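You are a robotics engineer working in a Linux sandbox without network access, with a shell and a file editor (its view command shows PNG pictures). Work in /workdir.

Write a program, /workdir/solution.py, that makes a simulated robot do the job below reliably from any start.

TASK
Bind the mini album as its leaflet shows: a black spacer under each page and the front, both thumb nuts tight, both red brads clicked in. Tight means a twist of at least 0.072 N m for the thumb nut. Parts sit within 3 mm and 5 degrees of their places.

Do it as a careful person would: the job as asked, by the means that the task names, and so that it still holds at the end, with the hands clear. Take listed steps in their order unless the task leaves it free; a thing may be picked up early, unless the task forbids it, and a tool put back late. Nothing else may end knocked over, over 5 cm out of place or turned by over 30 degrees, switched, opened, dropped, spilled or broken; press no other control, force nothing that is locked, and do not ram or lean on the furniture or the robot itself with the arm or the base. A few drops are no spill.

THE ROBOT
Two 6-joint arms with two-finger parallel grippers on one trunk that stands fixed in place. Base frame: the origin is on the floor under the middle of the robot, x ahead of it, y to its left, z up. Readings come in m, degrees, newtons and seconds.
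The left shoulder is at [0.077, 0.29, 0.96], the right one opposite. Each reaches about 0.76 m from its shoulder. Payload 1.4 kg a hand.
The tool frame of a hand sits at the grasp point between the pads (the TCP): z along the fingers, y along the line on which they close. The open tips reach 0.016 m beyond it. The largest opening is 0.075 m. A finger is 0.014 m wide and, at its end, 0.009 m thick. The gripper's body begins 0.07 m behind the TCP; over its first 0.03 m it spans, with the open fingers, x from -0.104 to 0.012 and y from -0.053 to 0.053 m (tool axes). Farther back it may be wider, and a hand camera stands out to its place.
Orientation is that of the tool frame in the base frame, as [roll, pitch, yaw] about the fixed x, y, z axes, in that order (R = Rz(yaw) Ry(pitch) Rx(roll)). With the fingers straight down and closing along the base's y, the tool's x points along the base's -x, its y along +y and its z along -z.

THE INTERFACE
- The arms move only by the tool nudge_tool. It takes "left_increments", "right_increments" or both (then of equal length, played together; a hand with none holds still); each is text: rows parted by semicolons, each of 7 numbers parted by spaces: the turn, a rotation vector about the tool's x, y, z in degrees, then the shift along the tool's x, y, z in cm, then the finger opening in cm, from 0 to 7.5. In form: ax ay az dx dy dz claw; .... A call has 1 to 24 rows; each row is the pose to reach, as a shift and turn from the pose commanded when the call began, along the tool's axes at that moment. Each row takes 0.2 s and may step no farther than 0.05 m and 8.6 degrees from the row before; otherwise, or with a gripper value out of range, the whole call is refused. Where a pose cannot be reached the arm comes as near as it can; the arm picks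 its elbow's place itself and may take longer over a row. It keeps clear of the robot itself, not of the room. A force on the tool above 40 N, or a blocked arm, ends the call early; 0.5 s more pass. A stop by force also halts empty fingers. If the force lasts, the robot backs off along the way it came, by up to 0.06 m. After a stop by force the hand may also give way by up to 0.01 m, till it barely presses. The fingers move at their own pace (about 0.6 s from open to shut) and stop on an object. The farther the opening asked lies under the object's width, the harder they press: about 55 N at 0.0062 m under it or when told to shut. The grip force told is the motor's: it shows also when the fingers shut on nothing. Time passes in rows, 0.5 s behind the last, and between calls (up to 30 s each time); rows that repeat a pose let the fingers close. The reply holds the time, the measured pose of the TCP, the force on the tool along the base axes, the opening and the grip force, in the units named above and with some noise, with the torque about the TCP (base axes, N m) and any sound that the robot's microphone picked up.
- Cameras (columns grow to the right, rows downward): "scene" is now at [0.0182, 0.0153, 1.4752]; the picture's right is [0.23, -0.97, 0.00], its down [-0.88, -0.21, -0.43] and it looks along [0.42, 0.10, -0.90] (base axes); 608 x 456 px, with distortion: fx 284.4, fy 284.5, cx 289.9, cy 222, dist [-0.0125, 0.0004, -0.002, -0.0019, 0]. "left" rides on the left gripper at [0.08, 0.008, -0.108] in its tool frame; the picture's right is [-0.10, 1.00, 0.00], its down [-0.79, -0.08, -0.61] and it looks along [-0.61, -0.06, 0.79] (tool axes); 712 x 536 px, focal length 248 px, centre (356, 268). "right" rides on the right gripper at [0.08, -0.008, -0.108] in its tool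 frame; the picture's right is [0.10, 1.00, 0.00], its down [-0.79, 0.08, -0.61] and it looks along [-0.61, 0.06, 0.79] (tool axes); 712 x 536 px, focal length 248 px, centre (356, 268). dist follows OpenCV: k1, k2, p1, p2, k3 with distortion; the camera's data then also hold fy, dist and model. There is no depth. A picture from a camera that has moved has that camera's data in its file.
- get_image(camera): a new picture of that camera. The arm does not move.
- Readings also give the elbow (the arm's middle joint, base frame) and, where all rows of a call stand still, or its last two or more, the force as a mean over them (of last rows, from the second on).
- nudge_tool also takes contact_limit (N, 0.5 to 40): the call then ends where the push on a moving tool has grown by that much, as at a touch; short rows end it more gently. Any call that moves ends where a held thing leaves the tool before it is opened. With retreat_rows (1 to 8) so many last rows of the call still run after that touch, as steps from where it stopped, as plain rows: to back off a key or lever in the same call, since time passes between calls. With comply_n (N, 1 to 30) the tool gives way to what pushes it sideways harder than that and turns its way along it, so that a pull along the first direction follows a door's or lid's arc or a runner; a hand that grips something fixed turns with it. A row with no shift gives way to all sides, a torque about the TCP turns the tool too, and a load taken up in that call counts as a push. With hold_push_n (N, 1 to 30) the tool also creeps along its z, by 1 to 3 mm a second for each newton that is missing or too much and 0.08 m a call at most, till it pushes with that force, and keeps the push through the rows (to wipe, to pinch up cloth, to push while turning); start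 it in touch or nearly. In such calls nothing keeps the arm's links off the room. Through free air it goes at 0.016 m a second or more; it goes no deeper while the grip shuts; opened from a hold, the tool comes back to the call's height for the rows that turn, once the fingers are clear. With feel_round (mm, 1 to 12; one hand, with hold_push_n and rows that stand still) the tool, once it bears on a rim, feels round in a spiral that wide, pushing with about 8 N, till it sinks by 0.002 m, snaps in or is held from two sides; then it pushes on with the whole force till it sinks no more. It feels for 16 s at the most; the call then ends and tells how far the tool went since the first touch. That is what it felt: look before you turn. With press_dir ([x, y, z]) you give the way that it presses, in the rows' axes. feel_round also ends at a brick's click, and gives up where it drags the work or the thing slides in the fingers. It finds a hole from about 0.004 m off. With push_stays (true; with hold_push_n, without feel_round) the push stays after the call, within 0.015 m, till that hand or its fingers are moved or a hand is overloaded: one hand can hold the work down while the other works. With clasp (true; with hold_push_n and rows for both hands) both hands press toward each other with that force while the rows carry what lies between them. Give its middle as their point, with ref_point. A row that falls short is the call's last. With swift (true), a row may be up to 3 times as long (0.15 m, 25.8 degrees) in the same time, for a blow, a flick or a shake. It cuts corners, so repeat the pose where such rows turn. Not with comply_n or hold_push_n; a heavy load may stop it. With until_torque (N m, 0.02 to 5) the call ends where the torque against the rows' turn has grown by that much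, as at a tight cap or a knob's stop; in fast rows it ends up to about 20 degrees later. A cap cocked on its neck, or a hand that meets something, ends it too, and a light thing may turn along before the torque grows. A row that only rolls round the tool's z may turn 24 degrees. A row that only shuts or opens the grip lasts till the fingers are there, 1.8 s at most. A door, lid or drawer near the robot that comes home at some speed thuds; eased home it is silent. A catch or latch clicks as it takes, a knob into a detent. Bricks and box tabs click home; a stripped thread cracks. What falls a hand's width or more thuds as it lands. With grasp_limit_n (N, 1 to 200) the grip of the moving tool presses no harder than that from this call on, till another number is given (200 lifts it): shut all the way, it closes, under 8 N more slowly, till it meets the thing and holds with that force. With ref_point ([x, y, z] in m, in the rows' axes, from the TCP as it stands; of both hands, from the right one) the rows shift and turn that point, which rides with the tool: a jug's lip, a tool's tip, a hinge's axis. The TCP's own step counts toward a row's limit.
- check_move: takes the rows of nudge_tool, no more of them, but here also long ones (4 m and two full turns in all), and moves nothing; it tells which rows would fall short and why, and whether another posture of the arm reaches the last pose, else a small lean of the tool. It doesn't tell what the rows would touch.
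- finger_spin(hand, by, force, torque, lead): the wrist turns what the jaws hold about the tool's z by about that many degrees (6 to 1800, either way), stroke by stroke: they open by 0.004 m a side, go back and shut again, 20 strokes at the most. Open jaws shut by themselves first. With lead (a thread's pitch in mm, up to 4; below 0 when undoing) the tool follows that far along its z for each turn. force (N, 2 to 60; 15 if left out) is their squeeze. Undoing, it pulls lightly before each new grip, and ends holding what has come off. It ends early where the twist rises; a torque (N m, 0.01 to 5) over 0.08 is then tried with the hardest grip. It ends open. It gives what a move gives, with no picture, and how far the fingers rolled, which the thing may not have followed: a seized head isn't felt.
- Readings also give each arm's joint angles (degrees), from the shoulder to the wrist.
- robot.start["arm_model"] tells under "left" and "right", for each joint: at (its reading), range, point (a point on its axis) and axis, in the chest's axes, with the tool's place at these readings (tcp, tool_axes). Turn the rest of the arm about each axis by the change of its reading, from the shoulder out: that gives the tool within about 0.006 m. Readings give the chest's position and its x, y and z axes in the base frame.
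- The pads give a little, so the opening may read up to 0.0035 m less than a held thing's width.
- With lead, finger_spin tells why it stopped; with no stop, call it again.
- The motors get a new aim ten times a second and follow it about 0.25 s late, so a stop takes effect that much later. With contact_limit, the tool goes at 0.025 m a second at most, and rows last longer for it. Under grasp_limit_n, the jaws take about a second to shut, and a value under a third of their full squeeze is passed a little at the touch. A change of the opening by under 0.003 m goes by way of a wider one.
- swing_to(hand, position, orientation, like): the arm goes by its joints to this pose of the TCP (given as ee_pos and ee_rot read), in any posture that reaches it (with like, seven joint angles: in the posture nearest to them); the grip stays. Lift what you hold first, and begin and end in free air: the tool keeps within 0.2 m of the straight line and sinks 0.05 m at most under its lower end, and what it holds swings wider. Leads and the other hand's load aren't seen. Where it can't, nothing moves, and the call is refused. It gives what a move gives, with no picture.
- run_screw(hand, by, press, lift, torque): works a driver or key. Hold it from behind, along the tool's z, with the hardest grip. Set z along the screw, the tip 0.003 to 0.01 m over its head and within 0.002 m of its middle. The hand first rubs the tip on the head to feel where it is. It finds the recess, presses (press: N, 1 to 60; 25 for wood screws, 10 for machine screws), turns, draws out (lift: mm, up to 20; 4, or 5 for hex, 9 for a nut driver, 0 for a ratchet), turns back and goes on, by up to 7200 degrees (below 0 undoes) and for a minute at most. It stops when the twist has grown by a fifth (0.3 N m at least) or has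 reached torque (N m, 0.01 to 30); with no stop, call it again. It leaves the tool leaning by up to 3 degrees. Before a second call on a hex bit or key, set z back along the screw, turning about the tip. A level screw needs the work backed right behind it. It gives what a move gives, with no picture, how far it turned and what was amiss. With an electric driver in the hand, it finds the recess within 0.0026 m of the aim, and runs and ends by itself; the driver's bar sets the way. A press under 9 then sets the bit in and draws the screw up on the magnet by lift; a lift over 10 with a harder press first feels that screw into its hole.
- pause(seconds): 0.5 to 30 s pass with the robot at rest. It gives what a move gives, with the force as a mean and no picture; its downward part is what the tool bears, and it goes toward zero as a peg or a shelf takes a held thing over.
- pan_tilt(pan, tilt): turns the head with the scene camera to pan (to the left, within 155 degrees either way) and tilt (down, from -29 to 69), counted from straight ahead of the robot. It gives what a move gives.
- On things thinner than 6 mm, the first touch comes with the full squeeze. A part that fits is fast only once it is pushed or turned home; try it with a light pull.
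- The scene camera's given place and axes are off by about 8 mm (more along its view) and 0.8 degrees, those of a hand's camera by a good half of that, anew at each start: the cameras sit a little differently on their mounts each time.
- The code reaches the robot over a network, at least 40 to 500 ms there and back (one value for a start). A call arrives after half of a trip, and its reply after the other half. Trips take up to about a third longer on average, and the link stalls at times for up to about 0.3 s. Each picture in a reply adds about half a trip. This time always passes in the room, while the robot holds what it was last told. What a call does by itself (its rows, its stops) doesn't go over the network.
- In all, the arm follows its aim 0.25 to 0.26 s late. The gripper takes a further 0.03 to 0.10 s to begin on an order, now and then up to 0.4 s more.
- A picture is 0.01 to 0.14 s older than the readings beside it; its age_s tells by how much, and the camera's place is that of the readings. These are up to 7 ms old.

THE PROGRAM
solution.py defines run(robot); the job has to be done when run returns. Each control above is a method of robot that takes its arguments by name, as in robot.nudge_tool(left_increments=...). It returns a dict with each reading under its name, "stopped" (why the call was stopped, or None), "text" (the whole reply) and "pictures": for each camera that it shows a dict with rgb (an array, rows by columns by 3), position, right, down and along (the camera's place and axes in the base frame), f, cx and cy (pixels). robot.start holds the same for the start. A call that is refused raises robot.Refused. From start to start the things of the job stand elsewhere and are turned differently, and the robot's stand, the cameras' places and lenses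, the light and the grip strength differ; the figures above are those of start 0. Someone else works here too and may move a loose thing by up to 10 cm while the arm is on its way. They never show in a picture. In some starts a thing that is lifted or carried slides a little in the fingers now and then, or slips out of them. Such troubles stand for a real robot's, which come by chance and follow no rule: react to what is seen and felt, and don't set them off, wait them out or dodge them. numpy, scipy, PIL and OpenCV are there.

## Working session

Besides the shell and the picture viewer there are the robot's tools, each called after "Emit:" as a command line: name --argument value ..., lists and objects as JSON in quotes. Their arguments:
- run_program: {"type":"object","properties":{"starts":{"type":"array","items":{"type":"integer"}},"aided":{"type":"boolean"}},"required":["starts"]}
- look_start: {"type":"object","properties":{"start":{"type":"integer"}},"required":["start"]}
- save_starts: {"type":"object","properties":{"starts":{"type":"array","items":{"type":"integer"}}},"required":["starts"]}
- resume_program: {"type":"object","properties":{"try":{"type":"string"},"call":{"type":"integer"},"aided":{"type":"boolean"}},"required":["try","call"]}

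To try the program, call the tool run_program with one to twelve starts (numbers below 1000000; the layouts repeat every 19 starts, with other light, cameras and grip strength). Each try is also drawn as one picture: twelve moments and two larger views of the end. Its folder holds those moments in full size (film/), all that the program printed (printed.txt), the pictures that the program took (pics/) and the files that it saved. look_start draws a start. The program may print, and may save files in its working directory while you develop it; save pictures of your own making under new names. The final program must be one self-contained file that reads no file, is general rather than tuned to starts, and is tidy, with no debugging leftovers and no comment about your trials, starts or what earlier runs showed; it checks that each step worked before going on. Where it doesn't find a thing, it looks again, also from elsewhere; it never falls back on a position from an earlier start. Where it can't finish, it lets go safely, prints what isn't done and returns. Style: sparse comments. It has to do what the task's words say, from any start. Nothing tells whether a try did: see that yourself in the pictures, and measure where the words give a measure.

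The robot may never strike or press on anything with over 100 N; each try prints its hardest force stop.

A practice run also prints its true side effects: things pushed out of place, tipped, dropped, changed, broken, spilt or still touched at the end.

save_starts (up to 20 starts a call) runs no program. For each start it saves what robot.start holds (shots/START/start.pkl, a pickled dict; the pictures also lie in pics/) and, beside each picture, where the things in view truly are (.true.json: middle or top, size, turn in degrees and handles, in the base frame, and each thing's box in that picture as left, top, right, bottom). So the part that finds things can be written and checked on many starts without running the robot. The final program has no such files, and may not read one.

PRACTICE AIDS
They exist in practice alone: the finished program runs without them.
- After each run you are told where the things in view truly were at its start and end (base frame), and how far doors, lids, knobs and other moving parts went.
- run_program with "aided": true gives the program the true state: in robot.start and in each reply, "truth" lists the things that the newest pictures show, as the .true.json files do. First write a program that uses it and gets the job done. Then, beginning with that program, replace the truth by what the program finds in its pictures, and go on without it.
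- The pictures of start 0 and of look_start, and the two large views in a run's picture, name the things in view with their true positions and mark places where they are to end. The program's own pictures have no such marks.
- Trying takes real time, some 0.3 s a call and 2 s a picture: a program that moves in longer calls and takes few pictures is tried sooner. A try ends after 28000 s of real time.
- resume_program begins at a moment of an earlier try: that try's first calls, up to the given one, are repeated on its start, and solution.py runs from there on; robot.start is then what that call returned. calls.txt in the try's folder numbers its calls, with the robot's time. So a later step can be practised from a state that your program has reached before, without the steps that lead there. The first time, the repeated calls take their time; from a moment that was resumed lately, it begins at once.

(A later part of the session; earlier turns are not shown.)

View /workdir/v/a.png

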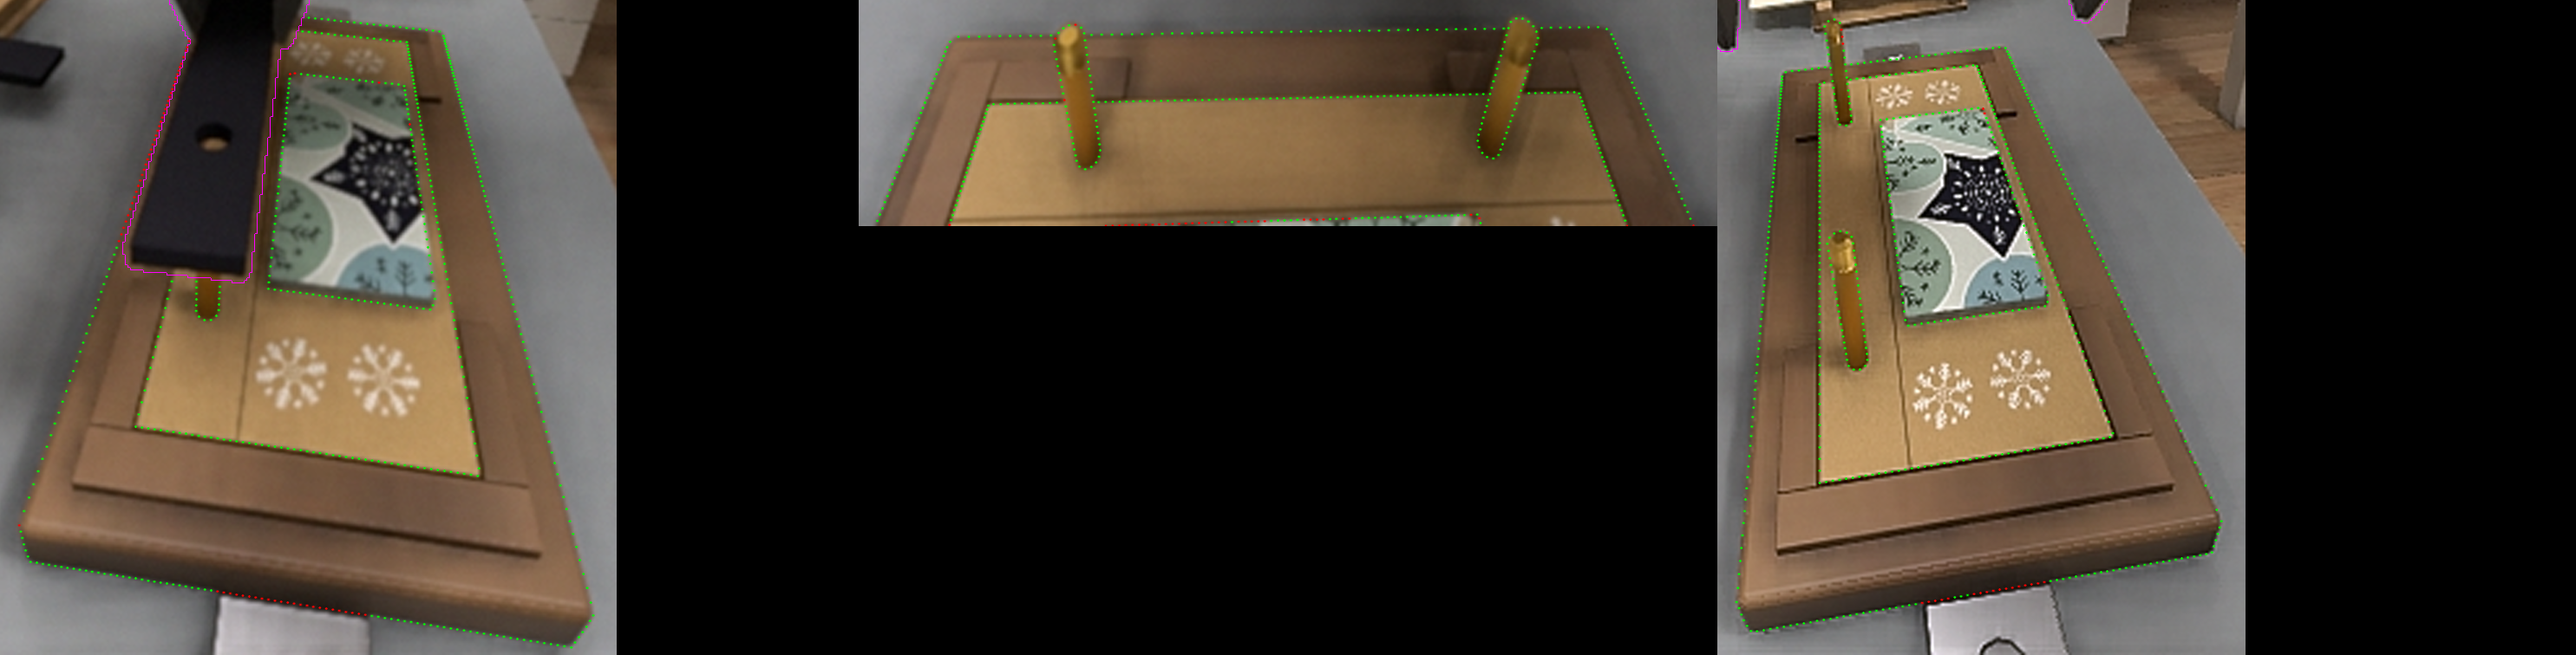

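```bash
cd /workdir && ls && wc -l src/*.py && cat build.sh && cat src/a_geom.py && cat src/b_vision.py
```

```text
P.pkl
__pycache__
an1.py
an10.py
an11.py
an12.py
an13.py
an14.py
an15.py
an16.py
an17.py
an18.py
an19.py
an2.py
an3.py
an4.py
an5.py
an6.py
an7.py
an8.py
an9.py
build.sh
cal.pkl
dims.py
kin.py
lib.py
mont.py
pics
replay.py
runs
shots
solution.py
src
start0
v
x1.py
x2.py
   73 src/a_geom.py
  292 src/b_vision.py
  222 src/c_motion.py
  329 src/d_task.py
  125 src/z_debug.py
 1041 total
#!/bin/bash
# build.sh dev|final
cd /workdir
if [ "$1" = final ]; then cat src/[a-y]_*.py > solution.py; else cat src/[a-z]_*.py $2 > solution.py; fi
python3 -m py_compile solution.py && wc -l solution.py
"""Binds the mini album: spacers, pages and front onto the posts, then the thumb nuts and the brads."""
from collections import namedtuple
from functools import lru_cache

import cv2
import numpy as np
from scipy.ndimage import uniform_filter1d
from scipy.spatial.transform import Rotation

MM = 1e-3
DEG = np.pi / 180
norm = np.linalg.norm
inv = np.linalg.inv


class Trouble(Exception):
    """A step did not work out."""


# ---------------------------------------------------------------- poses (4 x 4)

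def pose(p=(0, 0, 0), turn=(0, 0, 0)):
    T = np.eye(4)
    T[:3, :3] = cv2.Rodrigues(np.asarray(turn, float))[0]
    T[:3, 3] = p
    return T


def level(p, yaw):
    return pose(p, (0, 0, yaw))


def apply(T, points):
    return np.asarray(points, float) @ T[:3, :3].T + T[:3, 3]


def turn_of(T):
    sine = np.array([T[2, 1] - T[1, 2], T[0, 2] - T[2, 0], T[1, 0] - T[0, 1]]) / 2
    cosine = (T[0, 0] + T[1, 1] + T[2, 2] - 1) / 2
    if cosine < -.9:
        return Rotation.from_matrix(T[:3, :3]).as_rotvec()
    return sine / np.sinc(np.arctan2(norm(sine), cosine) / np.pi)


def twist(T):
    return np.r_[T[:3, 3], turn_of(T)]


def yaw_of(T):
    return np.arctan2(T[1, 0], T[0, 0])


def lean_of(T):
    return np.arccos(np.clip(T[2, 2], -1, 1))


def wrap(angle):
    return (angle + np.pi) % (2 * np.pi) - np.pi


def moved(T, shift):
    T = T.copy()
    T[:3, 3] += shift
    return T


def hand_pose(p, heading, tilt=0.0):
    """Fingers down and leaning toward the heading, with the camera behind them."""
    return level(p, heading) @ pose(turn=(0, np.pi - tilt, 0))


def spread(xy, z, lean, yaw):
    return np.array([xy * MM, xy * MM, z * MM, lean * DEG, lean * DEG, yaw * DEG])


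# ---------------------------------------------------------------- the parts (mm; z = 0 is the top face)

COLOURS = dict(
    table=(1, 1, 1), blue=(.57, .91, 1.15), green=(.22, .48, .4), red=(1.33, .3, .26), cream=(1.6, 1.48, 1.25),
    black=(.24, .23, .26), label=(1.5, 1.5, 1.42), kraft=(1.25, .98, .62), walnut=(.88, .66, .51),
    pine=(1.15, .9, .64), brass=(.9, .65, .2), photo=(1.05, 1.13, 1.05), hole=(.15, .14, .13))

# A convex solid or flat mark. Its outline is sought where `colour` ends (side 1) or where `around` ends (side -1).
Shape = namedtuple('Shape', 'points colour side around weight')


def shape(points, colour, side=1, around=None, weight=1.0):
    return Shape(np.asarray(points, float) * MM, colour, side, around, weight)


def placed(shapes, T, weight=1.0):
    return [s._replace(points=apply(T, s.points), weight=s.weight * weight) for s in shapes]


def box(x0, x1, y0, y1, z0, z1, bevel=0.0):
    flat = [(x, y) for x in (x0, x1) for y in (y0 + bevel, y1 - bevel)]
    flat += [(x, y) for x in (x0 + bevel, x1 - bevel) for y in (y0, y1)] if bevel else []
    return [(x, y, z) for x, y in flat for z in {z0, z1}]


def lathe(x, y, profile):
    angles = np.arange(24) * np.pi / 12
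    return [(x + r * np.cos(a), y + r * np.sin(a), z) for r, z in profile for a in angles]


HALF_LENGTH, HALF_WIDTH, HOLE_X, HOLE_Y = 62.5, 29.0, 40.0, 20.6
BRAD_X, BRAD_Y = 50.0, -12.0
CARD, STRIP, COVER, PANEL = 2.0, 4.0, 3.0, 4.0
POST, HOLDER_DEPTH = 39.8, 14.7
TIP = 16.0


def holes(x, y, radius, around):
    return [shape(lathe(s * x, y, [(radius, 0)]), 'hole', -1, around, 2.0) for s in (-1, 1)]


def panel(colour):
    return shape(box(-33.9, 33.9, -24.7, 8.8, 0, PANEL), 'photo', -1, colour, 0.5)


def page_model(colour):
    card = shape(box(-HALF_LENGTH, HALF_LENGTH, -HALF_WIDTH, HALF_WIDTH, -CARD, 0), colour)
    return [card, *holes(HOLE_X, HOLE_Y, 2.8, colour), panel(colour)]


def front_model():
    return [shape(box(-HALF_LENGTH, HALF_LENGTH, -HALF_WIDTH, HALF_WIDTH, -COVER, 0), 'black'),
            shape(box(-HALF_LENGTH, HALF_LENGTH, 11.5, HALF_WIDTH, 0, 0), 'green'),
            shape(box(-36, 36, -22, 6, 0, 0, 2), 'label'),
            *holes(HOLE_X, HOLE_Y, 2.8, 'green'), *holes(BRAD_X, BRAD_Y, 2.1, 'black')]


def spacer_model():
    return [shape(box(-HALF_LENGTH, HALF_LENGTH, -8, 8, -STRIP, 0), 'black'), *holes(HOLE_X, 0, 2.8, 'black')]


def posts(foot):
    profile = [(2.25, foot), (2.5, POST - 1.6), (1.2, POST)]
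    return [shape(lathe(s * HOLE_X, HOLE_Y, profile), 'brass', weight=2.0) for s in (-1, 1)]


def back_model():
    return [shape(box(-77.3, 77.3, -43.2, 43.2, -HOLDER_DEPTH, -3.6, .5), 'walnut'),
            shape(box(-HALF_LENGTH, HALF_LENGTH, -HALF_WIDTH, HALF_WIDTH, 0, 0), 'kraft'), panel('kraft')]


def gripper_model(width):
    """Fingers and body in the tool frame; only the fingertips are true enough to measure by."""
    tip = box(-5.9, 5.9, 0, 2.65, TIP, TIP) + box(-27.2, 6.2, 0, 7.2, -11, -11)
    root = box(-26, 7, 0, 8, -9, -9) + box(-55, -55, 0, 20, -60, -47) + box(2, 12, 0, 27, -68, -58) + [(2, 31, -50)]
    fingers = [shape((np.array(part) + (0, width / 2 / MM + .2, 0)) * (1, s, 1), 'black', side)
               for part, side in ((tip, 1), (root, 0)) for s in (-1, 1)]
    return fingers + [shape(box(-104, 14, -53, 53, -100, -70), 'black', 0)]


# ---------------------------------------------------------------- pictures

def tone(rgb):
    """Brightness and two hues, scaled so that a distance of 1 is a usual scatter of one material."""
    g = np.log(np.asarray(rgb, np.float32) + .15)
    hue = g[..., ::2] - g[..., 1:2]
    hue /= np.sqrt(1 + (hue ** 2).sum(-1, keepdims=True) / .36)
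    return np.concatenate([g.mean(-1, keepdims=True) / .3, hue / .11], -1)


TONES = {name: tone(rgb) for name, rgb in COLOURS.items()}


def fill_hull(mask, pixels, grow=0):
    hull = cv2.convexHull(np.round(np.clip(pixels, -2000, 2000) * 8).astype(np.int32))
    cv2.fillConvexPoly(mask, hull, 1, shift=3)
    if grow:
        cv2.polylines(mask, [hull], True, 1, 2 * grow, shift=3)


def camera_of(picture):
    axes = np.array([picture['right'], picture['down'], picture['along']], float).T
    return pose(picture['position'], Rotation.from_matrix(axes).as_rotvec())


class View:
    """A picture with its camera's pose, in colours relative to the grey of the table."""

    def __init__(self, picture, camera):
        self.picture = picture
        self.raw = np.asarray(picture['rgb'], np.float32)
        self.camera, self.link = camera, None
        self.f = np.array([picture['f'], picture.get('fy', picture['f'])])
        self.centre = np.array([picture['cx'], picture['cy']], float)
        self.dist = picture.get('dist')
        self.hidden = np.zeros(self.raw.shape[:2], np.uint8)
        self.rgb = self.raw / 120

    def pixels(self, points):
        """Pixels of points given in the camera's frame."""
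        q = points[..., :2] / np.maximum(points[..., 2:], 1e-3)
        if self.dist is not None:
            k1, k2, p1, p2, k3 = self.dist
            x, y = np.moveaxis(np.clip(q, -2.5, 2.5), -1, 0)
            r = x * x + y * y
            q = np.stack([x * k + 2 * p1 * x * y + p2 * (r + 2 * x * x),
                          y * k + 2 * p2 * x * y + p1 * (r + 2 * y * y)], -1)
        return q * self.f + self.centre

    def project(self, points):
        return self.pixels(apply(inv(self.camera), points))

    def sample(self, pixels):
        """Colours at a grid of pixels, and whether they can be seen."""
        u = np.asarray(pixels, np.float32)
        rgb = cv2.remap(self.rgb, u, None, cv2.INTER_CUBIC, borderMode=cv2.BORDER_REPLICATE)
        return np.maximum(rgb, 0), cv2.remap(self.hidden, u, None, cv2.INTER_NEAREST, borderValue=1) == 0

    def hide(self, shapes, T, grow=2):
        for s in shapes:
            fill_hull(self.hidden, self.project(apply(T, s.points)), grow)

    def plan(self, centre, radius, step):
        """The level plane through centre as seen from above: colours, visibility and points."""
        ticks = np.arange(-int(radius / step), int(radius / step) + 1) * step
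        x, y = np.meshgrid(ticks, ticks)
        points = np.dstack([x, y, 0 * x]) + centre
        return (*self.sample(self.project(points)), points)

    def balance(self, centre, radius):
        self.rgb = self.raw / 120
        rgb, seen, _ = self.plan(centre, radius, radius / 50)
        rgb = rgb[seen]
        t = tone(rgb)
        grey = (abs(t[:, 1:]).max(1) < 2.2) & (rgb.mean(1) > .45)
        if grey.sum() > 100:
            rgb, t = rgb[grey], t[grey] * (1.5, 2.5, 2.5)
            seeds = t[::max(len(t) // 150, 1)]
            near = ((t[None] - seeds[:, None]) ** 2).sum(-1) < 1
            self.rgb = self.rgb / np.median(rgb[near[near.sum(1).argmax()]], axis=0)
        return self


# ---------------------------------------------------------------- finding and measuring

Fit = namedtuple('Fit', 'T info score seen')


def outline(view, shapes, T):
    """Points on the visible outlines (in the model's frame), with their outward normals in the picture."""
    covered = view.hidden.copy()
    found = []
    for s in reversed(shapes):
        u = view.pixels(apply(T, s.points))
        a = cv2.convexHull(u.astype(np.float32), returnPoints=False).ravel()
        if s.side and len(a) > 2:
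            b = np.roll(a, -1)
            length = norm(u[b] - u[a], axis=1) + 1e-9
            ends = np.r_[0, np.cumsum(length)]
            at = np.linspace(0, ends[-1], int(np.clip(ends[-1] / 2.5, 14, 400)), endpoint=False)
            k = np.searchsorted(ends, at, 'right') - 1
            part = ((at - ends[k]) / length[k])[:, None]
            points = s.points[a[k]] * (1 - part) + s.points[b[k]] * part
            along = ((u[b] - u[a]) / length[:, None])[k]
            normals = along[:, ::-1] * (1, -1)
            normals *= np.sign((normals * (u[a[k]] - u.mean(0))).sum(1))[:, None] * s.side
            v = view.pixels(apply(T, points)).astype(np.float32)
            free = cv2.remap(covered, v[None], None, cv2.INTER_NEAREST, borderValue=1)[0] == 0
            found.append((s, points[free], normals[free]))
        fill_hull(covered, u, 1)
    return found


def trace(view, s, pixels, normals, reach):
    """How far along each normal the shape's edge lies, and how sure that is."""
    steps = np.arange(-reach - 2, reach + 2.1, .5)
    rgb, seen = view.sample(pixels[:, None] + steps[:, None] * normals[:, None])
    rgb = uniform_filter1d(rgb, 3, axis=0, mode='nearest') if len(rgb) > 30 else rgb
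    slope = norm(rgb[:, 5:-3] - rgb[:, 3:-5], axis=-1)
    inside, outside = tone(rgb[:, :-8]), tone(rgb[:, 8:])
    own = TONES[s.colour if s.side > 0 else s.around]
    own = (own + np.median(inside[:, :len(steps) // 2 - 4].reshape(-1, 3), axis=0)) / 2
    like = [1 / (1 + (((t - own) * (.7, 1, 1)) ** 2).sum(-1) / 3) for t in (inside, outside)]
    strength = np.minimum(slope / (rgb[:, 4:-4].mean(-1) + .2), .35) + .1 * slope
    score = strength * like[0] * np.clip(1 + 2 * (like[0] - like[1]), .1, 1.5)
    score *= np.exp(-(steps[4:-4] / reach) ** 2) * seen[:, :-8] * seen[:, 8:]
    peak = (slope[:, 1:-1] >= slope[:, :-2]) & (slope[:, 1:-1] >= slope[:, 2:])
    score = score[:, 1:-1] * peak
    row, k = np.arange(len(rgb)), score.argmax(1)
    a, b, c = slope[row, k], slope[row, k + 1], slope[row, k + 2]
    offset = steps[k + 5] + .25 * (a - c) / np.minimum(a - 2 * b + c, -1e-6)
    return offset, np.clip((score[row, k] - .03) / .15, 0, 1)


def fit(view, shapes, start, sigma, reaches=(5, 4, 3, 2, 1.5)):
    """Moves a model from `start` (give or take sigma, along its own axes) onto the edges in the picture."""
    base = inv(view.camera) @ start
    x = np.zeros(6)
    info, score, seen = np.zeros((6, 6)), 0.0, 0
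    for reach in reaches:
        T = base @ pose(x[:3], x[3:])
        rows = []
        for s, points, normals in outline(view, shapes, T):
            if len(points) > 2:
                u = view.pixels(apply(T, points))
                offset, sure = trace(view, s, u, normals, reach)
                rows.append(np.c_[points, normals, offset, sure, np.full(len(u), s.weight)])
        if not rows:
            break
        points, normals, offset, sure, weight = np.split(np.vstack(rows), [3, 5, 6, 7], axis=1)
        offset, sure, weight = offset.ravel(), sure.ravel(), weight.ravel()
        u = view.pixels(apply(T, points))
        J = np.stack([((view.pixels(apply(T @ pose(d[:3], d[3:]), points)) - u) * normals).sum(1)
                      for d in np.eye(6) * 1e-5], 1) / 1e-5
        step = np.zeros(6)
        for width in (1.5 * reach, reach, max(.7 * reach, 1.3), max(.5 * reach, 1.3)):
            miss = offset - J @ step
            w = sure * weight * np.maximum(1 - (miss / width) ** 2, 0) ** 2
            info = J.T @ (J * w[:, None])
            step = np.linalg.solve(info + np.diag(sigma ** -2.0), J.T @ (w * offset) - x / sigma ** 2)
        x = twist(pose(x[:3], x[3:]) @ pose(step[:3], step[3:]))
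        score, seen = np.average((sure > .3) & (abs(miss) < 1), weights=weight), len(u)
    return Fit(start @ pose(x[:3], x[3:]), info, score, seen)


def search(view, shapes, centre, radius, yaws, count=1, step=2 * MM, apart=20 * MM):
    """Level poses near centre at which the model's top view matches the picture, best first."""
    size = max(norm(s.points[:, :2], axis=1).max() for s in shapes) + 6 * MM
    rgb, seen, points = view.plan(centre, radius + size, step)
    tones = tone(rgb)
    names = sorted({s.colour for s in shapes})
    likeness = [np.where(seen, 1 / (1 + ((tones - TONES[n]) ** 2).sum(-1) / 4) - .4, 0).astype(np.float32)
                for n in names]
    n = int(size / step)
    best, best_yaw = np.full(seen.shape, -9.0), np.zeros(seen.shape)
    for yaw in yaws:
        label = np.full((2 * n + 1, 2 * n + 1), -1)
        for s in shapes:
            mask = np.zeros(label.shape, np.uint8)
            fill_hull(mask, apply(level((0, 0, 0), yaw), s.points)[:, :2] / step + n)
            label[mask > 0] = names.index(s.colour)
        body = (label >= 0).astype(np.uint8)
        rim = cv2.dilate(body, np.ones((5, 5), np.uint8)) - body
        total = 0
        for k, like in enumerate(likeness):
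            kernel = (label == k) / body.sum() - (.4 * rim / rim.sum() if names[k] == shapes[0].colour else 0)
            total = total + cv2.filter2D(like, -1, kernel.astype(np.float32), borderType=cv2.BORDER_CONSTANT)
        best_yaw[total > best] = yaw
        best = np.maximum(best, total)
    best[norm(points - centre, axis=-1) > radius] = -9
    found = []
    for _ in range(count):
        k = np.unravel_index(best.argmax(), best.shape)
        found.append((best[k], level(points[k], best_yaw[k])))
        best[norm(points - points[k], axis=-1) < apart] = -9
    return found


def measure(view, shapes, guess, radius=0.0, turn=12):
    """A fit from the guess, or from the best match within radius and so many degrees of it."""
    if radius:
        yaws = yaw_of(guess) + np.arange(-turn, turn + 1, 4) * DEG
        guess = search(view, shapes, guess[:3, 3], radius, yaws)[0][1]
        guess = fit(view, shapes, guess, spread(6, 8, 3, 4), (12, 10, 8, 6, 4, 3)).T
    return fit(view, shapes, guess, spread(3, 3, 1.5, 2), (7, 5, 4, 3, 2, 1.5))


def best_of(fits):
    return max(fits, key=lambda f: f.score)
```

```bash
cd /workdir && cat src/c_motion.py
```

```text
# ---------------------------------------------------------------- the arms

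JOINTS = [0, 1, 3, 4, 5, 6]
OPEN = .075
FRICTION = np.array([.18, .45, .35, .3, .3, .35]) * DEG     # how far each joint trails its aim
PLAY = .14 * DEG                                            # how far the first link trails its motor
PLATE_EDGE, PLATE_TOP = .171, -.105                         # the mounting plate, in the chest's frame
CAMERA_BOX = np.array(box(62, 98, -26, 26, -126, -90)) * MM
# Errors of an arm's readings: joint zeros, sag, place of the base, seat of the gripper, and a passing rest.
PASSING = spread(.8, .8, .35, .2)
ERRORS = np.r_[[2 * DEG] * 9, [12 * MM] * 3, spread(1.5, 1.5, .6, .6), PASSING]


@lru_cache(maxsize=None)
def hand_points(width):
    """Points all over the hand and its camera, in the tool frame."""
    solids = [s.points for s in gripper_model(width)] + [CAMERA_BOX]
    return np.vstack([(t * p[:, None] + (1 - t) * p).reshape(-1, 3) for p in solids for t in (.17, .33, .5)])


class Arm:
    """One arm with its camera. It learns its own errors, so that poses here are true ones."""

    def __init__(self, robot, side):
        self.robot, self.side = robot, side
        start = robot.start
        model = start['arm_model'][side]
        self.chest = pose(start['chest position'], Rotation.from_matrix(np.array(start['chest axes']).T).as_rotvec())
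        axes = np.array(model['axis'], float)[JOINTS] @ self.chest[:3, :3].T
        self.axes = axes / norm(axes, axis=1)[:, None]
        self.points = apply(self.chest, np.array(model['point'])[JOINTS])
        self.screws = np.zeros((6, 4, 4))
        self.screws[:, :3, :3] = np.cross(np.eye(3), self.axes[:, None])
        self.screws[:, :3, 3] = np.cross(self.points, self.axes)
        self.zero = np.radians(model['at'])[JOINTS]
        self.low, self.high = np.radians(model['range'])[JOINTS].T
        self.home = self.chest @ pose(model['tcp'], Rotation.from_matrix(np.array(model['tool_axes']).T).as_rotvec())
        self.errors, self.doubt = np.zeros(len(ERRORS)), np.diag(ERRORS ** 2)
        self.q, self.read = self.zero, self.home
        self.slack, self.lag = np.zeros(6), 0.0
        self.claw = OPEN
        self.calibrated = self.parked = False
        self.held = None
        self.sense(start)
        self.mount = inv(self.read) @ camera_of(start['pictures'][side])

    def chain(self, q):
        """The tool's pose at joint angles q, and its Jacobian."""
        angles = (q - self.zero)[:, None, None]
        frames = np.eye(4) + np.sin(angles) * self.screws + (1 - np.cos(angles)) * self.screws @ self.screws
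        for k in range(1, 6):
            frames[k] = frames[k - 1] @ frames[k]
        T = frames[5] @ self.home
        axes = (frames[:, :3, :3] @ self.axes[..., None])[..., 0].T
        arms = T[:3, 3:] - (frames[:, :3, :3] @ self.points[..., None])[..., 0].T - frames[:, :3, 3].T
        return T, np.vstack([axes[[1, 2, 0]] * arms[[2, 0, 1]] - axes[[2, 0, 1]] * arms[[1, 2, 0]], axes])

    def actual(self, q, errors=None):
        e = self.errors if errors is None else errors
        q = q + e[:6]
        q[1:4] += e[6:9] * self.chain(q)[1][2, 1:4]
        T = self.chain(q)[0] @ pose(e[12:15], e[15:18])
        T[:3, :3] = pose(turn=e[21:24])[:3, :3] @ T[:3, :3]
        return moved(T, e[9:12] + e[18:21])

    def link(self):
        return self.q - np.eye(6)[0] * PLAY * self.lag

    def tool(self):
        return self.actual(self.link())

    def solve(self, target, seed=None, model=None):
        """Joint angles for a pose of the tool, or None if it is out of reach."""
        model = model or self.actual
        q = self.guess(target) if seed is None else seed
        for _ in range(16):
            T = model(q)
            miss = np.r_[target[:3, 3] - T[:3, 3], turn_of(target @ T.T)]
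            if norm(miss) < 3e-5:
                return q
            J = self.chain(q)[1]
            step = np.linalg.solve(J.T @ J + 1e-6 * np.eye(6), J.T @ miss)
            q = np.clip(q + step * min(1, .5 / abs(step).max()), self.low, self.high)
        return None

    def guess(self, target):
        def bearings(T):
            out = T[:3, 3] - self.points[0]
            return np.arctan2(out[1], out[0]), wrap(np.arctan2(-T[0, 1], T[1, 1]) - np.arctan2(out[1], out[0]))

        q = np.array([0, 45, 85, 45, 90, 0]) * DEG
        change = np.subtract(bearings(target), bearings(self.chain(q)[0]))
        q[[0, 5]] += wrap(change) * np.sign(self.axes[[0, 5], 2])
        return np.clip(q, self.low, self.high)

    def ease(self, target, width=OPEN):
        """How far (in degrees) a pose keeps from the joints' limits; negative if it cannot be taken."""
        q = self.solve(target)
        if q is None:
            return -1.0
        for T in (target, self.chain(q)[0]):
            x, _, z = apply(inv(self.chest) @ T, hand_points(width)).T
            if np.maximum(x - PLATE_EDGE, z - PLATE_TOP).min() < 8 * MM:
                return -1.0
        room = np.minimum(q - self.low, self.high - q) / DEG
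        return min(room.min(), (self.high[2] - q[2]) / DEG, q[2] / DEG - 12)

    def sense(self, reply):
        turn = Rotation.from_euler('xyz', reply[self.side + '_ee_rot'], degrees=True).as_rotvec()
        read = pose(reply[self.side + '_ee_pos'], turn)
        q = np.radians(reply[self.side + '_joint angles'])[JOINTS]
        finer = self.solve(read, q, lambda q: self.chain(q)[0])
        q = q if finer is None or abs(finer - q).max() > .5 * DEG else finer
        way = twist(inv(self.read) @ read)
        self.forget(np.exp(-norm(way[:3]) / .08 - norm(way[3:]) / .5))
        self.lag = np.clip(self.lag + (q[0] - self.q[0]) / PLAY, -1, 1)
        self.q, self.read, self.reply = q, read, reply
        self.width = reply[self.side + '_gripper_width']

    def forget(self, keep):
        fade = np.r_[np.ones(18), np.full(6, keep)]
        fresh = np.r_[np.full(6, (.05 * DEG) ** 2 * (1 - keep)), np.zeros(12), PASSING ** 2 * (1.03 - keep ** 2)]
        self.errors = self.errors * fade
        self.doubt = self.doubt * np.outer(fade, fade) + np.diag(fresh)

    def send(self, rows, **options):
        """Plays poses given in the tool's frame; tells why the call was stopped, if it was."""
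        text = ';'.join(' '.join('%.4f' % v for v in (*turn_of(T) / DEG, *T[:3, 3] * 100, self.claw * 100)) for T in rows)
        self.sense(self.robot.nudge_tool(**{self.side + '_increments': text}, **options))
        return self.reply['stopped']

    def step(self, goal, pace, **options):
        """One call toward the link angles `goal`, on a straight line, making up for friction and play."""
        goal = goal.copy()
        change = goal - self.link()
        goal[0] = goal[0] + PLAY * np.sign(change[0]) if abs(change[0]) > .035 * DEG else self.q[0]
        turning = abs(goal - self.q) > np.r_[.01, .04, .04, .08, .08, .1] * DEG
        begin = self.q + self.slack * FRICTION
        aim = goal + np.where(turning, .2 * self.slack + .8 * np.sign(change), self.slack) * FRICTION
        first, last = self.chain(begin)[0], self.chain(aim)[0]
        way = [self.chain(begin + t * (aim - begin))[0] for t in np.linspace(0, 1, 9)]
        angle = max(norm(turn_of(inv(a) @ b)) for a, b in zip(way, way[1:])) * 8
        count = int(np.ceil(max(norm((last - first)[:3, 3]) / pace, angle / (7 * DEG), 1e-3)))
        speeds = np.r_[.5, np.ones(count - 1), .35, .15] if count > 1 or norm((last - first)[:3, 3]) > 3 * MM else np.ones(1)
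        shares = (np.cumsum(speeds) / speeds.sum())[:24]
        rows = []
        for t in shares:
            T = self.chain(begin + t * (aim - begin))[0]
            T[:3, 3] = first[:3, 3] + t * (last - first)[:3, 3]
            rows.append(inv(first) @ T)
        before = self.q
        stopped = self.send(rows, **options)
        lead = np.clip((begin + shares[-1] * (aim - begin) - self.q) / FRICTION, -1, 1)
        self.slack = np.where(abs(self.q - before) > .2 * DEG, np.sign(self.q - before), lead)
        return stopped

    def miss(self, target):
        off = twist(inv(target) @ self.tool())
        return max(norm(off[:3]), norm(off[3:]) * .05)

    def go(self, target, within=4 * MM, pace=35 * MM, tries=5):
        for _ in range(tries):
            goal = self.solve(target)
            if goal is None:
                raise Trouble('a pose is out of reach')
            stopped = self.step(goal, pace)
            if stopped:
                raise Trouble('the %s arm was stopped: %s' % (self.side, stopped))
            if self.miss(target) < within:
                break

    def rise(self, height):
        """Straight up to a height, as far as the arm reaches."""
        gap = height - self.tool()[2, 3]
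        while gap > 3 * MM and self.solve(moved(self.tool(), (0, 0, gap))) is None:
            gap -= 5 * MM
        if gap > 3 * MM:
            self.go(moved(self.tool(), (0, 0, gap)), tries=1, pace=20 * MM)

    def grip(self, width, force=None):
        self.claw = float(np.clip(width, 0, OPEN))
        return self.send([np.eye(4)] * 2, **({'grasp_limit_n': force} if force else {}))

    def look(self, table):
        tool = self.tool()
        view = View(self.robot.get_image(camera=self.side)['pictures'][self.side], tool @ self.mount)
        view.link = self.link()
        view.hide(gripper_model(self.width), tool)
        return view.balance(np.r_[tool[:2, 3], table], .15)

    def learn(self, view, found, known):
        """A thing known to be at `known` was found elsewhere: that is the arm's own error (a Kalman step)."""
        relative = inv(view.camera) @ found.T
        noise = 5 * inv(found.info + np.diag(spread(50, 50, 30, 30) ** -2)) + np.diag(spread(.15, .25, .1, .05) ** 2)

        def offset(errors):
            return twist(inv(known) @ self.actual(view.link, errors) @ self.mount @ relative)

        errors = self.errors
        for again in range(3):
            here = offset(errors)
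            H = np.stack([offset(errors + d) - here for d in np.eye(len(errors)) * 1e-5], 1) / 1e-5
            news = here + H @ (self.errors - errors)
            surprise = news @ np.linalg.solve(H @ self.doubt @ H.T + noise, news)
            if surprise > 25 and not again:
                self.doubt[18:, 18:] += np.diag(PASSING ** 2) * surprise / 12
            gain = self.doubt @ H.T @ inv(H @ self.doubt @ H.T + noise)
            errors = self.errors - gain @ news
        self.errors, self.doubt = errors, self.doubt - gain @ H @ self.doubt
        view.camera = self.actual(view.link) @ self.mount

    def seat_camera(self, views):
        """Finds the camera's true seat on the hand from the open fingers, which stand out in the mean of the views."""
        mean = View(dict(views[0].picture, rgb=np.mean([v.raw for v in views], axis=0)), self.mount)
        fingers = placed(gripper_model(OPEN), inv(self.mount))
        found = fit(mean, fingers, self.mount, spread(5, 5, .4, .4), (14, 12, 10, 7, 5, 3, 2, 1.5))
        if found.score < .7:
            return False
        self.mount = self.mount @ inv(found.T) @ self.mount
        return True
```

```bash
cd /workdir && cat src/d_task.py
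```

```text
# ---------------------------------------------------------------- the job

PAGES = ('blue', 'red', 'cream', 'green')       # the leaflet's order, from the back up
HALF_TURN = level((0, 0, 0), np.pi)
ALL_ROUND = np.arange(0, 360, 6) * DEG
BITE = 5.5 * MM                                 # how far the fingertips reach below a part's top face
GOOD = .72                                      # share of an outline that has to be found


def above(T, height):
    return moved(T, (0, 0, height))


def apart(A, B):
    return norm((A - B)[:2, 3])


def lowest(hand):
    return apply(hand, np.array(box(-6, 6, 0, 0, TIP, TIP)) * MM)[:, 2].min()


def grip_pose(offset, heading, tilt, depth):
    """The hand in a thing's frame, its fingertips at x = offset and reaching down to z = -depth."""
    hand = hand_pose((0, 0, 0), heading, tilt)
    tips = apply(hand, (0, 0, TIP * MM))
    return moved(hand, (offset - tips[0], -tips[1], -depth - lowest(hand)))


class Sheet:
    """A flat part that goes on the posts."""

    def __init__(self, name, shapes, width, thickness):
        self.name, self.shapes, self.width, self.thickness = name, shapes, width * MM, thickness * MM
        self.strip = name == 'spacer'
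        self.holes = np.array([(s * HOLE_X, 0 if self.strip else HOLE_Y, -thickness) for s in (-1, 1)]) * MM
        self.T = None

    def grips(self):
        """Ways to hold it clear of the rails it lies on, each with its cost."""
        for heading in (0, np.pi):
            for tilt in (15, 20, 25, 30, 35) if self.strip else (-15, -10, 0, 10, 15, 20, 25, 30):
                for offset in (0,) if self.strip else (0, -48, 48):
                    yield abs(tilt - 10) * .4 + abs(offset) * .4, grip_pose(offset * MM, heading, tilt * DEG, BITE)


class Job:
    def __init__(self, robot):
        self.robot = robot
        self.arms = [Arm(robot, 'right'), Arm(robot, 'left')]
        self.album = self.table = None
        self.stack, self.height = back_model(), 0.0
        self.vacant = []
        self.sheets = []
        for name in PAGES + ('front',):
            sheet = (front_model(), 2 * HALF_WIDTH, COVER) if name == 'front' else (page_model(name), 2 * HALF_WIDTH, CARD)
            self.sheets += [Sheet('spacer', spacer_model(), 16, STRIP), Sheet(name, *sheet)]

    # ------------------------------------------------------------ getting about

    def travel(self, arm, target):
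        safe = self.album[2, 3] + 68 * MM
        if apart(arm.tool(), target) > 30 * MM or norm(turn_of(inv(arm.tool()) @ target)) > 15 * DEG:
            arm.rise(safe)
            high = above(target, max(safe - target[2, 3], 0))
            arm.go(target if arm.solve(high) is None else high, 12 * MM)
        arm.go(target)

    def park(self, arm):
        if not arm.parked:
            if self.album is not None:
                arm.rise(self.album[2, 3] + 110 * MM)
            arm.go(arm.chest @ hand_pose((.25, .37 if arm.side == 'left' else -.37, .04), 0), 20 * MM)
            arm.parked = True

    def use(self, arm):
        for other in self.arms:
            if other is not arm:
                self.park(other)
        arm.parked = False
        if not arm.calibrated:
            self.calibrate(arm)

    # ------------------------------------------------------------ looking

    def overview(self):
        for arm in self.arms:
            self.park(arm)
        picture = self.robot.get_image(camera='scene')['pictures']['scene']
        view = View(picture, camera_of(picture))
        view.hide([shape(box(0, PLATE_EDGE / MM, -400, 400, PLATE_TOP / MM, PLATE_TOP / MM), 'black')], self.arms[0].chest, 3)
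        for arm in self.arms:
            view.hide([shape(box(-110, 110, -70, 70, -250, 20), 'black')], arm.tool())
        return view

    def find_album(self):
        view = self.overview()
        middle = self.arms[0].chest[:3, 3] + (.42, 0, -.2)
        view.balance(middle, .25)
        starts = [search(view, self.stack, middle + (0, 0, z), .22, ALL_ROUND[::2], step=3 * MM)[0][1] for z in (-.04, 0, .04)]
        found = best_of(fit(view, self.stack, T @ flip, spread(15, 30, .3, 5), (5, 4, 3, 3, 2, 1.5))
                        for T in starts for flip in (np.eye(4), HALF_TURN))
        if found.score < .5:
            raise Trouble('the album is not in view')
        self.album = level(found.T[:3, 3], yaw_of(found.T))
        self.table = self.album[2, 3] - HOLDER_DEPTH * MM
        self.survey(self.sheets, view)

    def survey(self, sheets, view=None):
        """Where the loose sheets lie, by the scene camera."""
        view = (view or self.overview()).balance(self.album[:3, 3], .25)
        view.hide(back_model()[:1], self.album)
        for name in ('front',) + PAGES + ('spacer',):
            alike = [s for s in sheets if s.name == name]
            if alike:
                found = search(view, alike[0].shapes, self.album[:3, 3], .4, ALL_ROUND, len(alike), apart=38 * MM)
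                for sheet, (score, T) in zip(alike, sorted(found, key=lambda f: -f[1][0, 3])):
                    sheet.T = T if score > .12 else None
                    view.hide(sheet.shapes[:1], T)

    def album_model(self):
        return self.stack + posts(self.height / MM)

    def calibrate(self, arm):
        """Views of the album from several sides tell the arm's errors."""
        centre = self.album[:3, 3]
        out = centre - arm.points[0]
        bearing = np.arctan2(out[1], out[0])
        seen = []
        for ahead, aside, height, turn, tilt in ((0, 0, 120, 0, 0), (-20, 40, 90, 75, 15), (60, 0, 95, 0, 25),
                                                 (-20, -40, 90, -75, 15), (-40, 0, 85, 0, 0)):
            spot = apply(level(centre, bearing), np.array([ahead, aside, height]) * MM)
            arm.go(hand_pose(spot, bearing + turn * DEG, tilt * DEG), 15 * MM)
            view = arm.look(self.table)
            flips = (np.eye(4),) if self.height else (np.eye(4), HALF_TURN)
            seen.append((view, [measure(view, self.album_model(), self.album @ flip, 50 * MM) for flip in flips]))
        side = int(np.argmax(np.sum([[f.score for f in fits] for _, fits in seen], axis=0)))
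        good = [(view, fits[side]) for view, fits in seen if fits[side].score > GOOD]
        if len(good) < 3 or not arm.seat_camera([view for view, _ in seen]):
            raise Trouble('the %s camera does not make out the album' % arm.side)
        self.album = self.album @ HALF_TURN if side else self.album
        for view, found in good:
            arm.forget(0)
            arm.learn(view, found, self.album)
        arm.calibrated = True

    def sight_album(self, arm, view):
        found = measure(view, self.album_model(), self.album)
        if found.score < GOOD + .08:
            found = best_of([found, measure(view, self.album_model(), self.album, 15 * MM, 4)])
        if found.score > GOOD - .1:
            arm.learn(view, found, self.album)
        return found.score > GOOD - .1

    def sight(self, arm, sheet, radii):
        view = arm.look(self.table)
        if self.height:
            view.hide(self.album_model(), self.album)
        for radius, turn in radii:
            flips = (np.eye(4),) if sheet.strip or not radius else (np.eye(4), HALF_TURN)
            found = best_of(measure(view, sheet.shapes, sheet.T @ flip, radius, turn) for flip in flips)
            if found.score > GOOD and found.seen > 80:
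                sheet.T = found.T
                return True
        return False

    def sight_held(self, arm, sheet):
        """Measures how the sheet sits in the fingers, and gives the view with the sheet masked."""
        view = arm.look(self.table)
        if abs(arm.width - sheet.width) > 5 * MM:
            raise Trouble('the %s is not in the fingers' % sheet.name)
        guess = arm.tool() @ arm.held
        found = measure(view, sheet.shapes, guess)
        if found.score < GOOD + .1:
            starts = [guess @ pose((x * MM, 0, 0), (0, a * DEG, 0)) for x in (-6, 0, 6) for a in (-12, -6, 0, 6, 12)]
            found = best_of([found] + [measure(view, sheet.shapes, T) for T in starts])
        if found.score < GOOD - .1:
            raise Trouble('the %s is not seen in the fingers' % sheet.name)
        arm.held = inv(arm.tool()) @ found.T
        view.hide(sheet.shapes, found.T)
        return view

    # ------------------------------------------------------------ the sheets

    def seat(self, sheet):
        return pose((0, HOLE_Y * MM - sheet.holes[0, 1], self.height + sheet.thickness))

    def plan(self, sheet, start, goals):
        """The cheapest way to carry a sheet from start to one of the goals: cost, arm, grip and goal."""
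        def ease(T):
            return min(arm.ease(above(T @ grip, h), min(sheet.width + 20 * MM, OPEN)) for h in (0, 55 * MM))

        best = None
        options = [(cost + 6 * arm.parked, arm, grip) for arm in self.arms for cost, grip in sheet.grips()]
        for cost, arm, grip in sorted(options, key=lambda option: option[0]):
            if best and cost + 4 > best[0]:
                break
            first = ease(start)
            for goal in goals if first > 3 else ():
                room = min(first, ease(goal))
                if room > 3 and (best is None or cost + 200 / room < best[0]):
                    best = cost + 200 / room, arm, grip, goal
        return best

    def take(self, arm, sheet, grip):
        """Picks a sheet up; False if it does not lie as it was thought to."""
        self.use(arm)
        arm.claw = min(sheet.width + 20 * MM, OPEN)
        self.travel(arm, above(sheet.T @ grip, 45 * MM))
        before = sheet.T
        if not self.sight(arm, sheet, ((22 * MM, 12), (130 * MM, 90))):
            sheet.T = None
            return False
        if apart(before, sheet.T) > 30 * MM or abs(wrap(yaw_of(before) - yaw_of(sheet.T))) > 15 * DEG:
            return False
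        arm.go(above(sheet.T @ grip, 14 * MM), 2 * MM, tries=2)
        before = sheet.T
        if not self.sight(arm, sheet, ((0, 0), (12 * MM, 8))) or apart(before, sheet.T) > 8 * MM:
            return False
        arm.go(sheet.T @ grip, .8 * MM, tries=3)
        arm.grip(0, 30)
        if abs(arm.width - sheet.width) > 4 * MM:
            arm.grip(min(sheet.width + 20 * MM, OPEN))
            return False
        arm.held = inv(arm.tool()) @ sheet.T
        arm.go(above(arm.tool(), 12 * MM), tries=1, pace=10 * MM)
        return True

    def let_go(self, arm, sheet):
        arm.grip(sheet.width + 8 * MM)
        arm.held = None
        arm.go(above(arm.tool(), 25 * MM), tries=1, pace=12 * MM)

    def lay_down(self, arm, sheet, goal):
        arm.go(above(goal @ inv(arm.held), 12 * MM), 2 * MM, pace=20 * MM)
        self.sight_held(arm, sheet)
        arm.go(goal @ inv(arm.held), MM, tries=3)
        self.let_go(arm, sheet)
        sheet.T = goal

    def hole_offsets(self, arm, sheet):
        """From the posts' tips to the underside of the holes."""
        holes = apply(inv(self.album) @ arm.tool() @ arm.held, sheet.holes)
        return holes[np.argsort(holes[:, 0])] - np.array([(s * HOLE_X, HOLE_Y, POST) for s in (-1, 1)]) * MM

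    def thread(self, arm, sheet, goal):
        """Brings the holes over the posts' tips and lowers the sheet down the posts."""
        def hand(gap, aside=0.0):
            shift = self.album[:3, :3] @ (0, aside, POST * MM - self.height + gap)
            return moved(goal, shift) @ inv(arm.held)

        def check():
            self.sight_album(arm, self.sight_held(arm, sheet))
            return self.hole_offsets(arm, sheet)

        self.travel(arm, hand(16 * MM, -15 * MM))
        check()
        for _ in range(4):
            for gap in (8, 3, 2.5, 2, 2):
                arm.go(hand(gap * MM), .5 * MM, tries=1 if gap > 3 else 3)
                if norm(check()[:, :2], axis=1).max() < .6 * MM and gap <= 3:
                    break
            arm.go(hand(-6 * MM), tries=1, pace=3 * MM)
            off = check()
            if off[:, 2].max() < -2.5 * MM and norm(off[:, :2], axis=1).max() < 1.6 * MM:
                break
            arm.go(above(arm.tool(), 14 * MM), tries=1, pace=8 * MM)
            check()
        else:
            raise Trouble('the %s does not go on the posts' % sheet.name)
        floor = self.album[2, 3] + self.height + (STRIP * MM if sheet.strip else 0) + 1.2 * MM
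        end = goal @ inv(arm.held)
        end = above(end, max(floor - lowest(end), 0))
        arm.go(end, tries=1, pace=8 * MM)
        check()
        arm.go(above(arm.tool(), end[2, 3] - arm.tool()[2, 3]), tries=1, pace=8 * MM)
        self.let_go(arm, sheet)

    def lies_home(self, arm, sheet, goal):
        view = arm.look(self.table)
        found = fit(view, sheet.shapes, goal, spread(1, 5, 3, .5), (8, 6, 4, 3, 2, 1.5))
        relative = inv(view.camera) @ found.T
        view.hide(sheet.shapes, found.T)
        self.sight_album(arm, view)
        off = twist(inv(goal) @ view.camera @ relative)
        return found.score > GOOD - .1 and norm(off[:3]) < 2.5 * MM and norm(off[3:]) < 4 * DEG

    def bind(self, sheet):
        seat = self.album @ self.seat(sheet)
        goals = [seat, seat @ HALF_TURN] if sheet.strip else [seat]
        for _ in range(8):
            if sheet.T is None:
                self.survey(self.sheets[self.sheets.index(sheet):])
                continue
            way = self.plan(sheet, sheet.T, goals)
            direct = way is not None
            if not direct:
                places = [T @ flip for T in self.vacant if apart(T, sheet.T) > .05 for flip in (np.eye(4), HALF_TURN)]
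                way = self.plan(sheet, sheet.T, [T for T in places if self.plan(sheet, T, goals)])
            if way is None:
                raise Trouble('the %s lies out of reach' % sheet.name)
            _, arm, grip, goal = way
            if not self.take(arm, sheet, grip):
                continue
            place = sheet.T
            if not direct:
                self.lay_down(arm, sheet, goal)
                continue
            self.thread(arm, sheet, goal)
            if not self.lies_home(arm, sheet, goal):
                print('not home', sheet.name)
            if not sheet.strip:
                self.vacant.append(place)
            self.stack = self.stack + placed(sheet.shapes, self.seat(sheet), .5)
            self.height += sheet.thickness
            return
        raise Trouble('the %s could not be fetched' % sheet.name)

    def work(self):
        self.find_album()
        for sheet in self.sheets:
            self.bind(sheet)
        for arm in self.arms:
            self.park(arm)


def run(robot):
    Job(robot).work()
```

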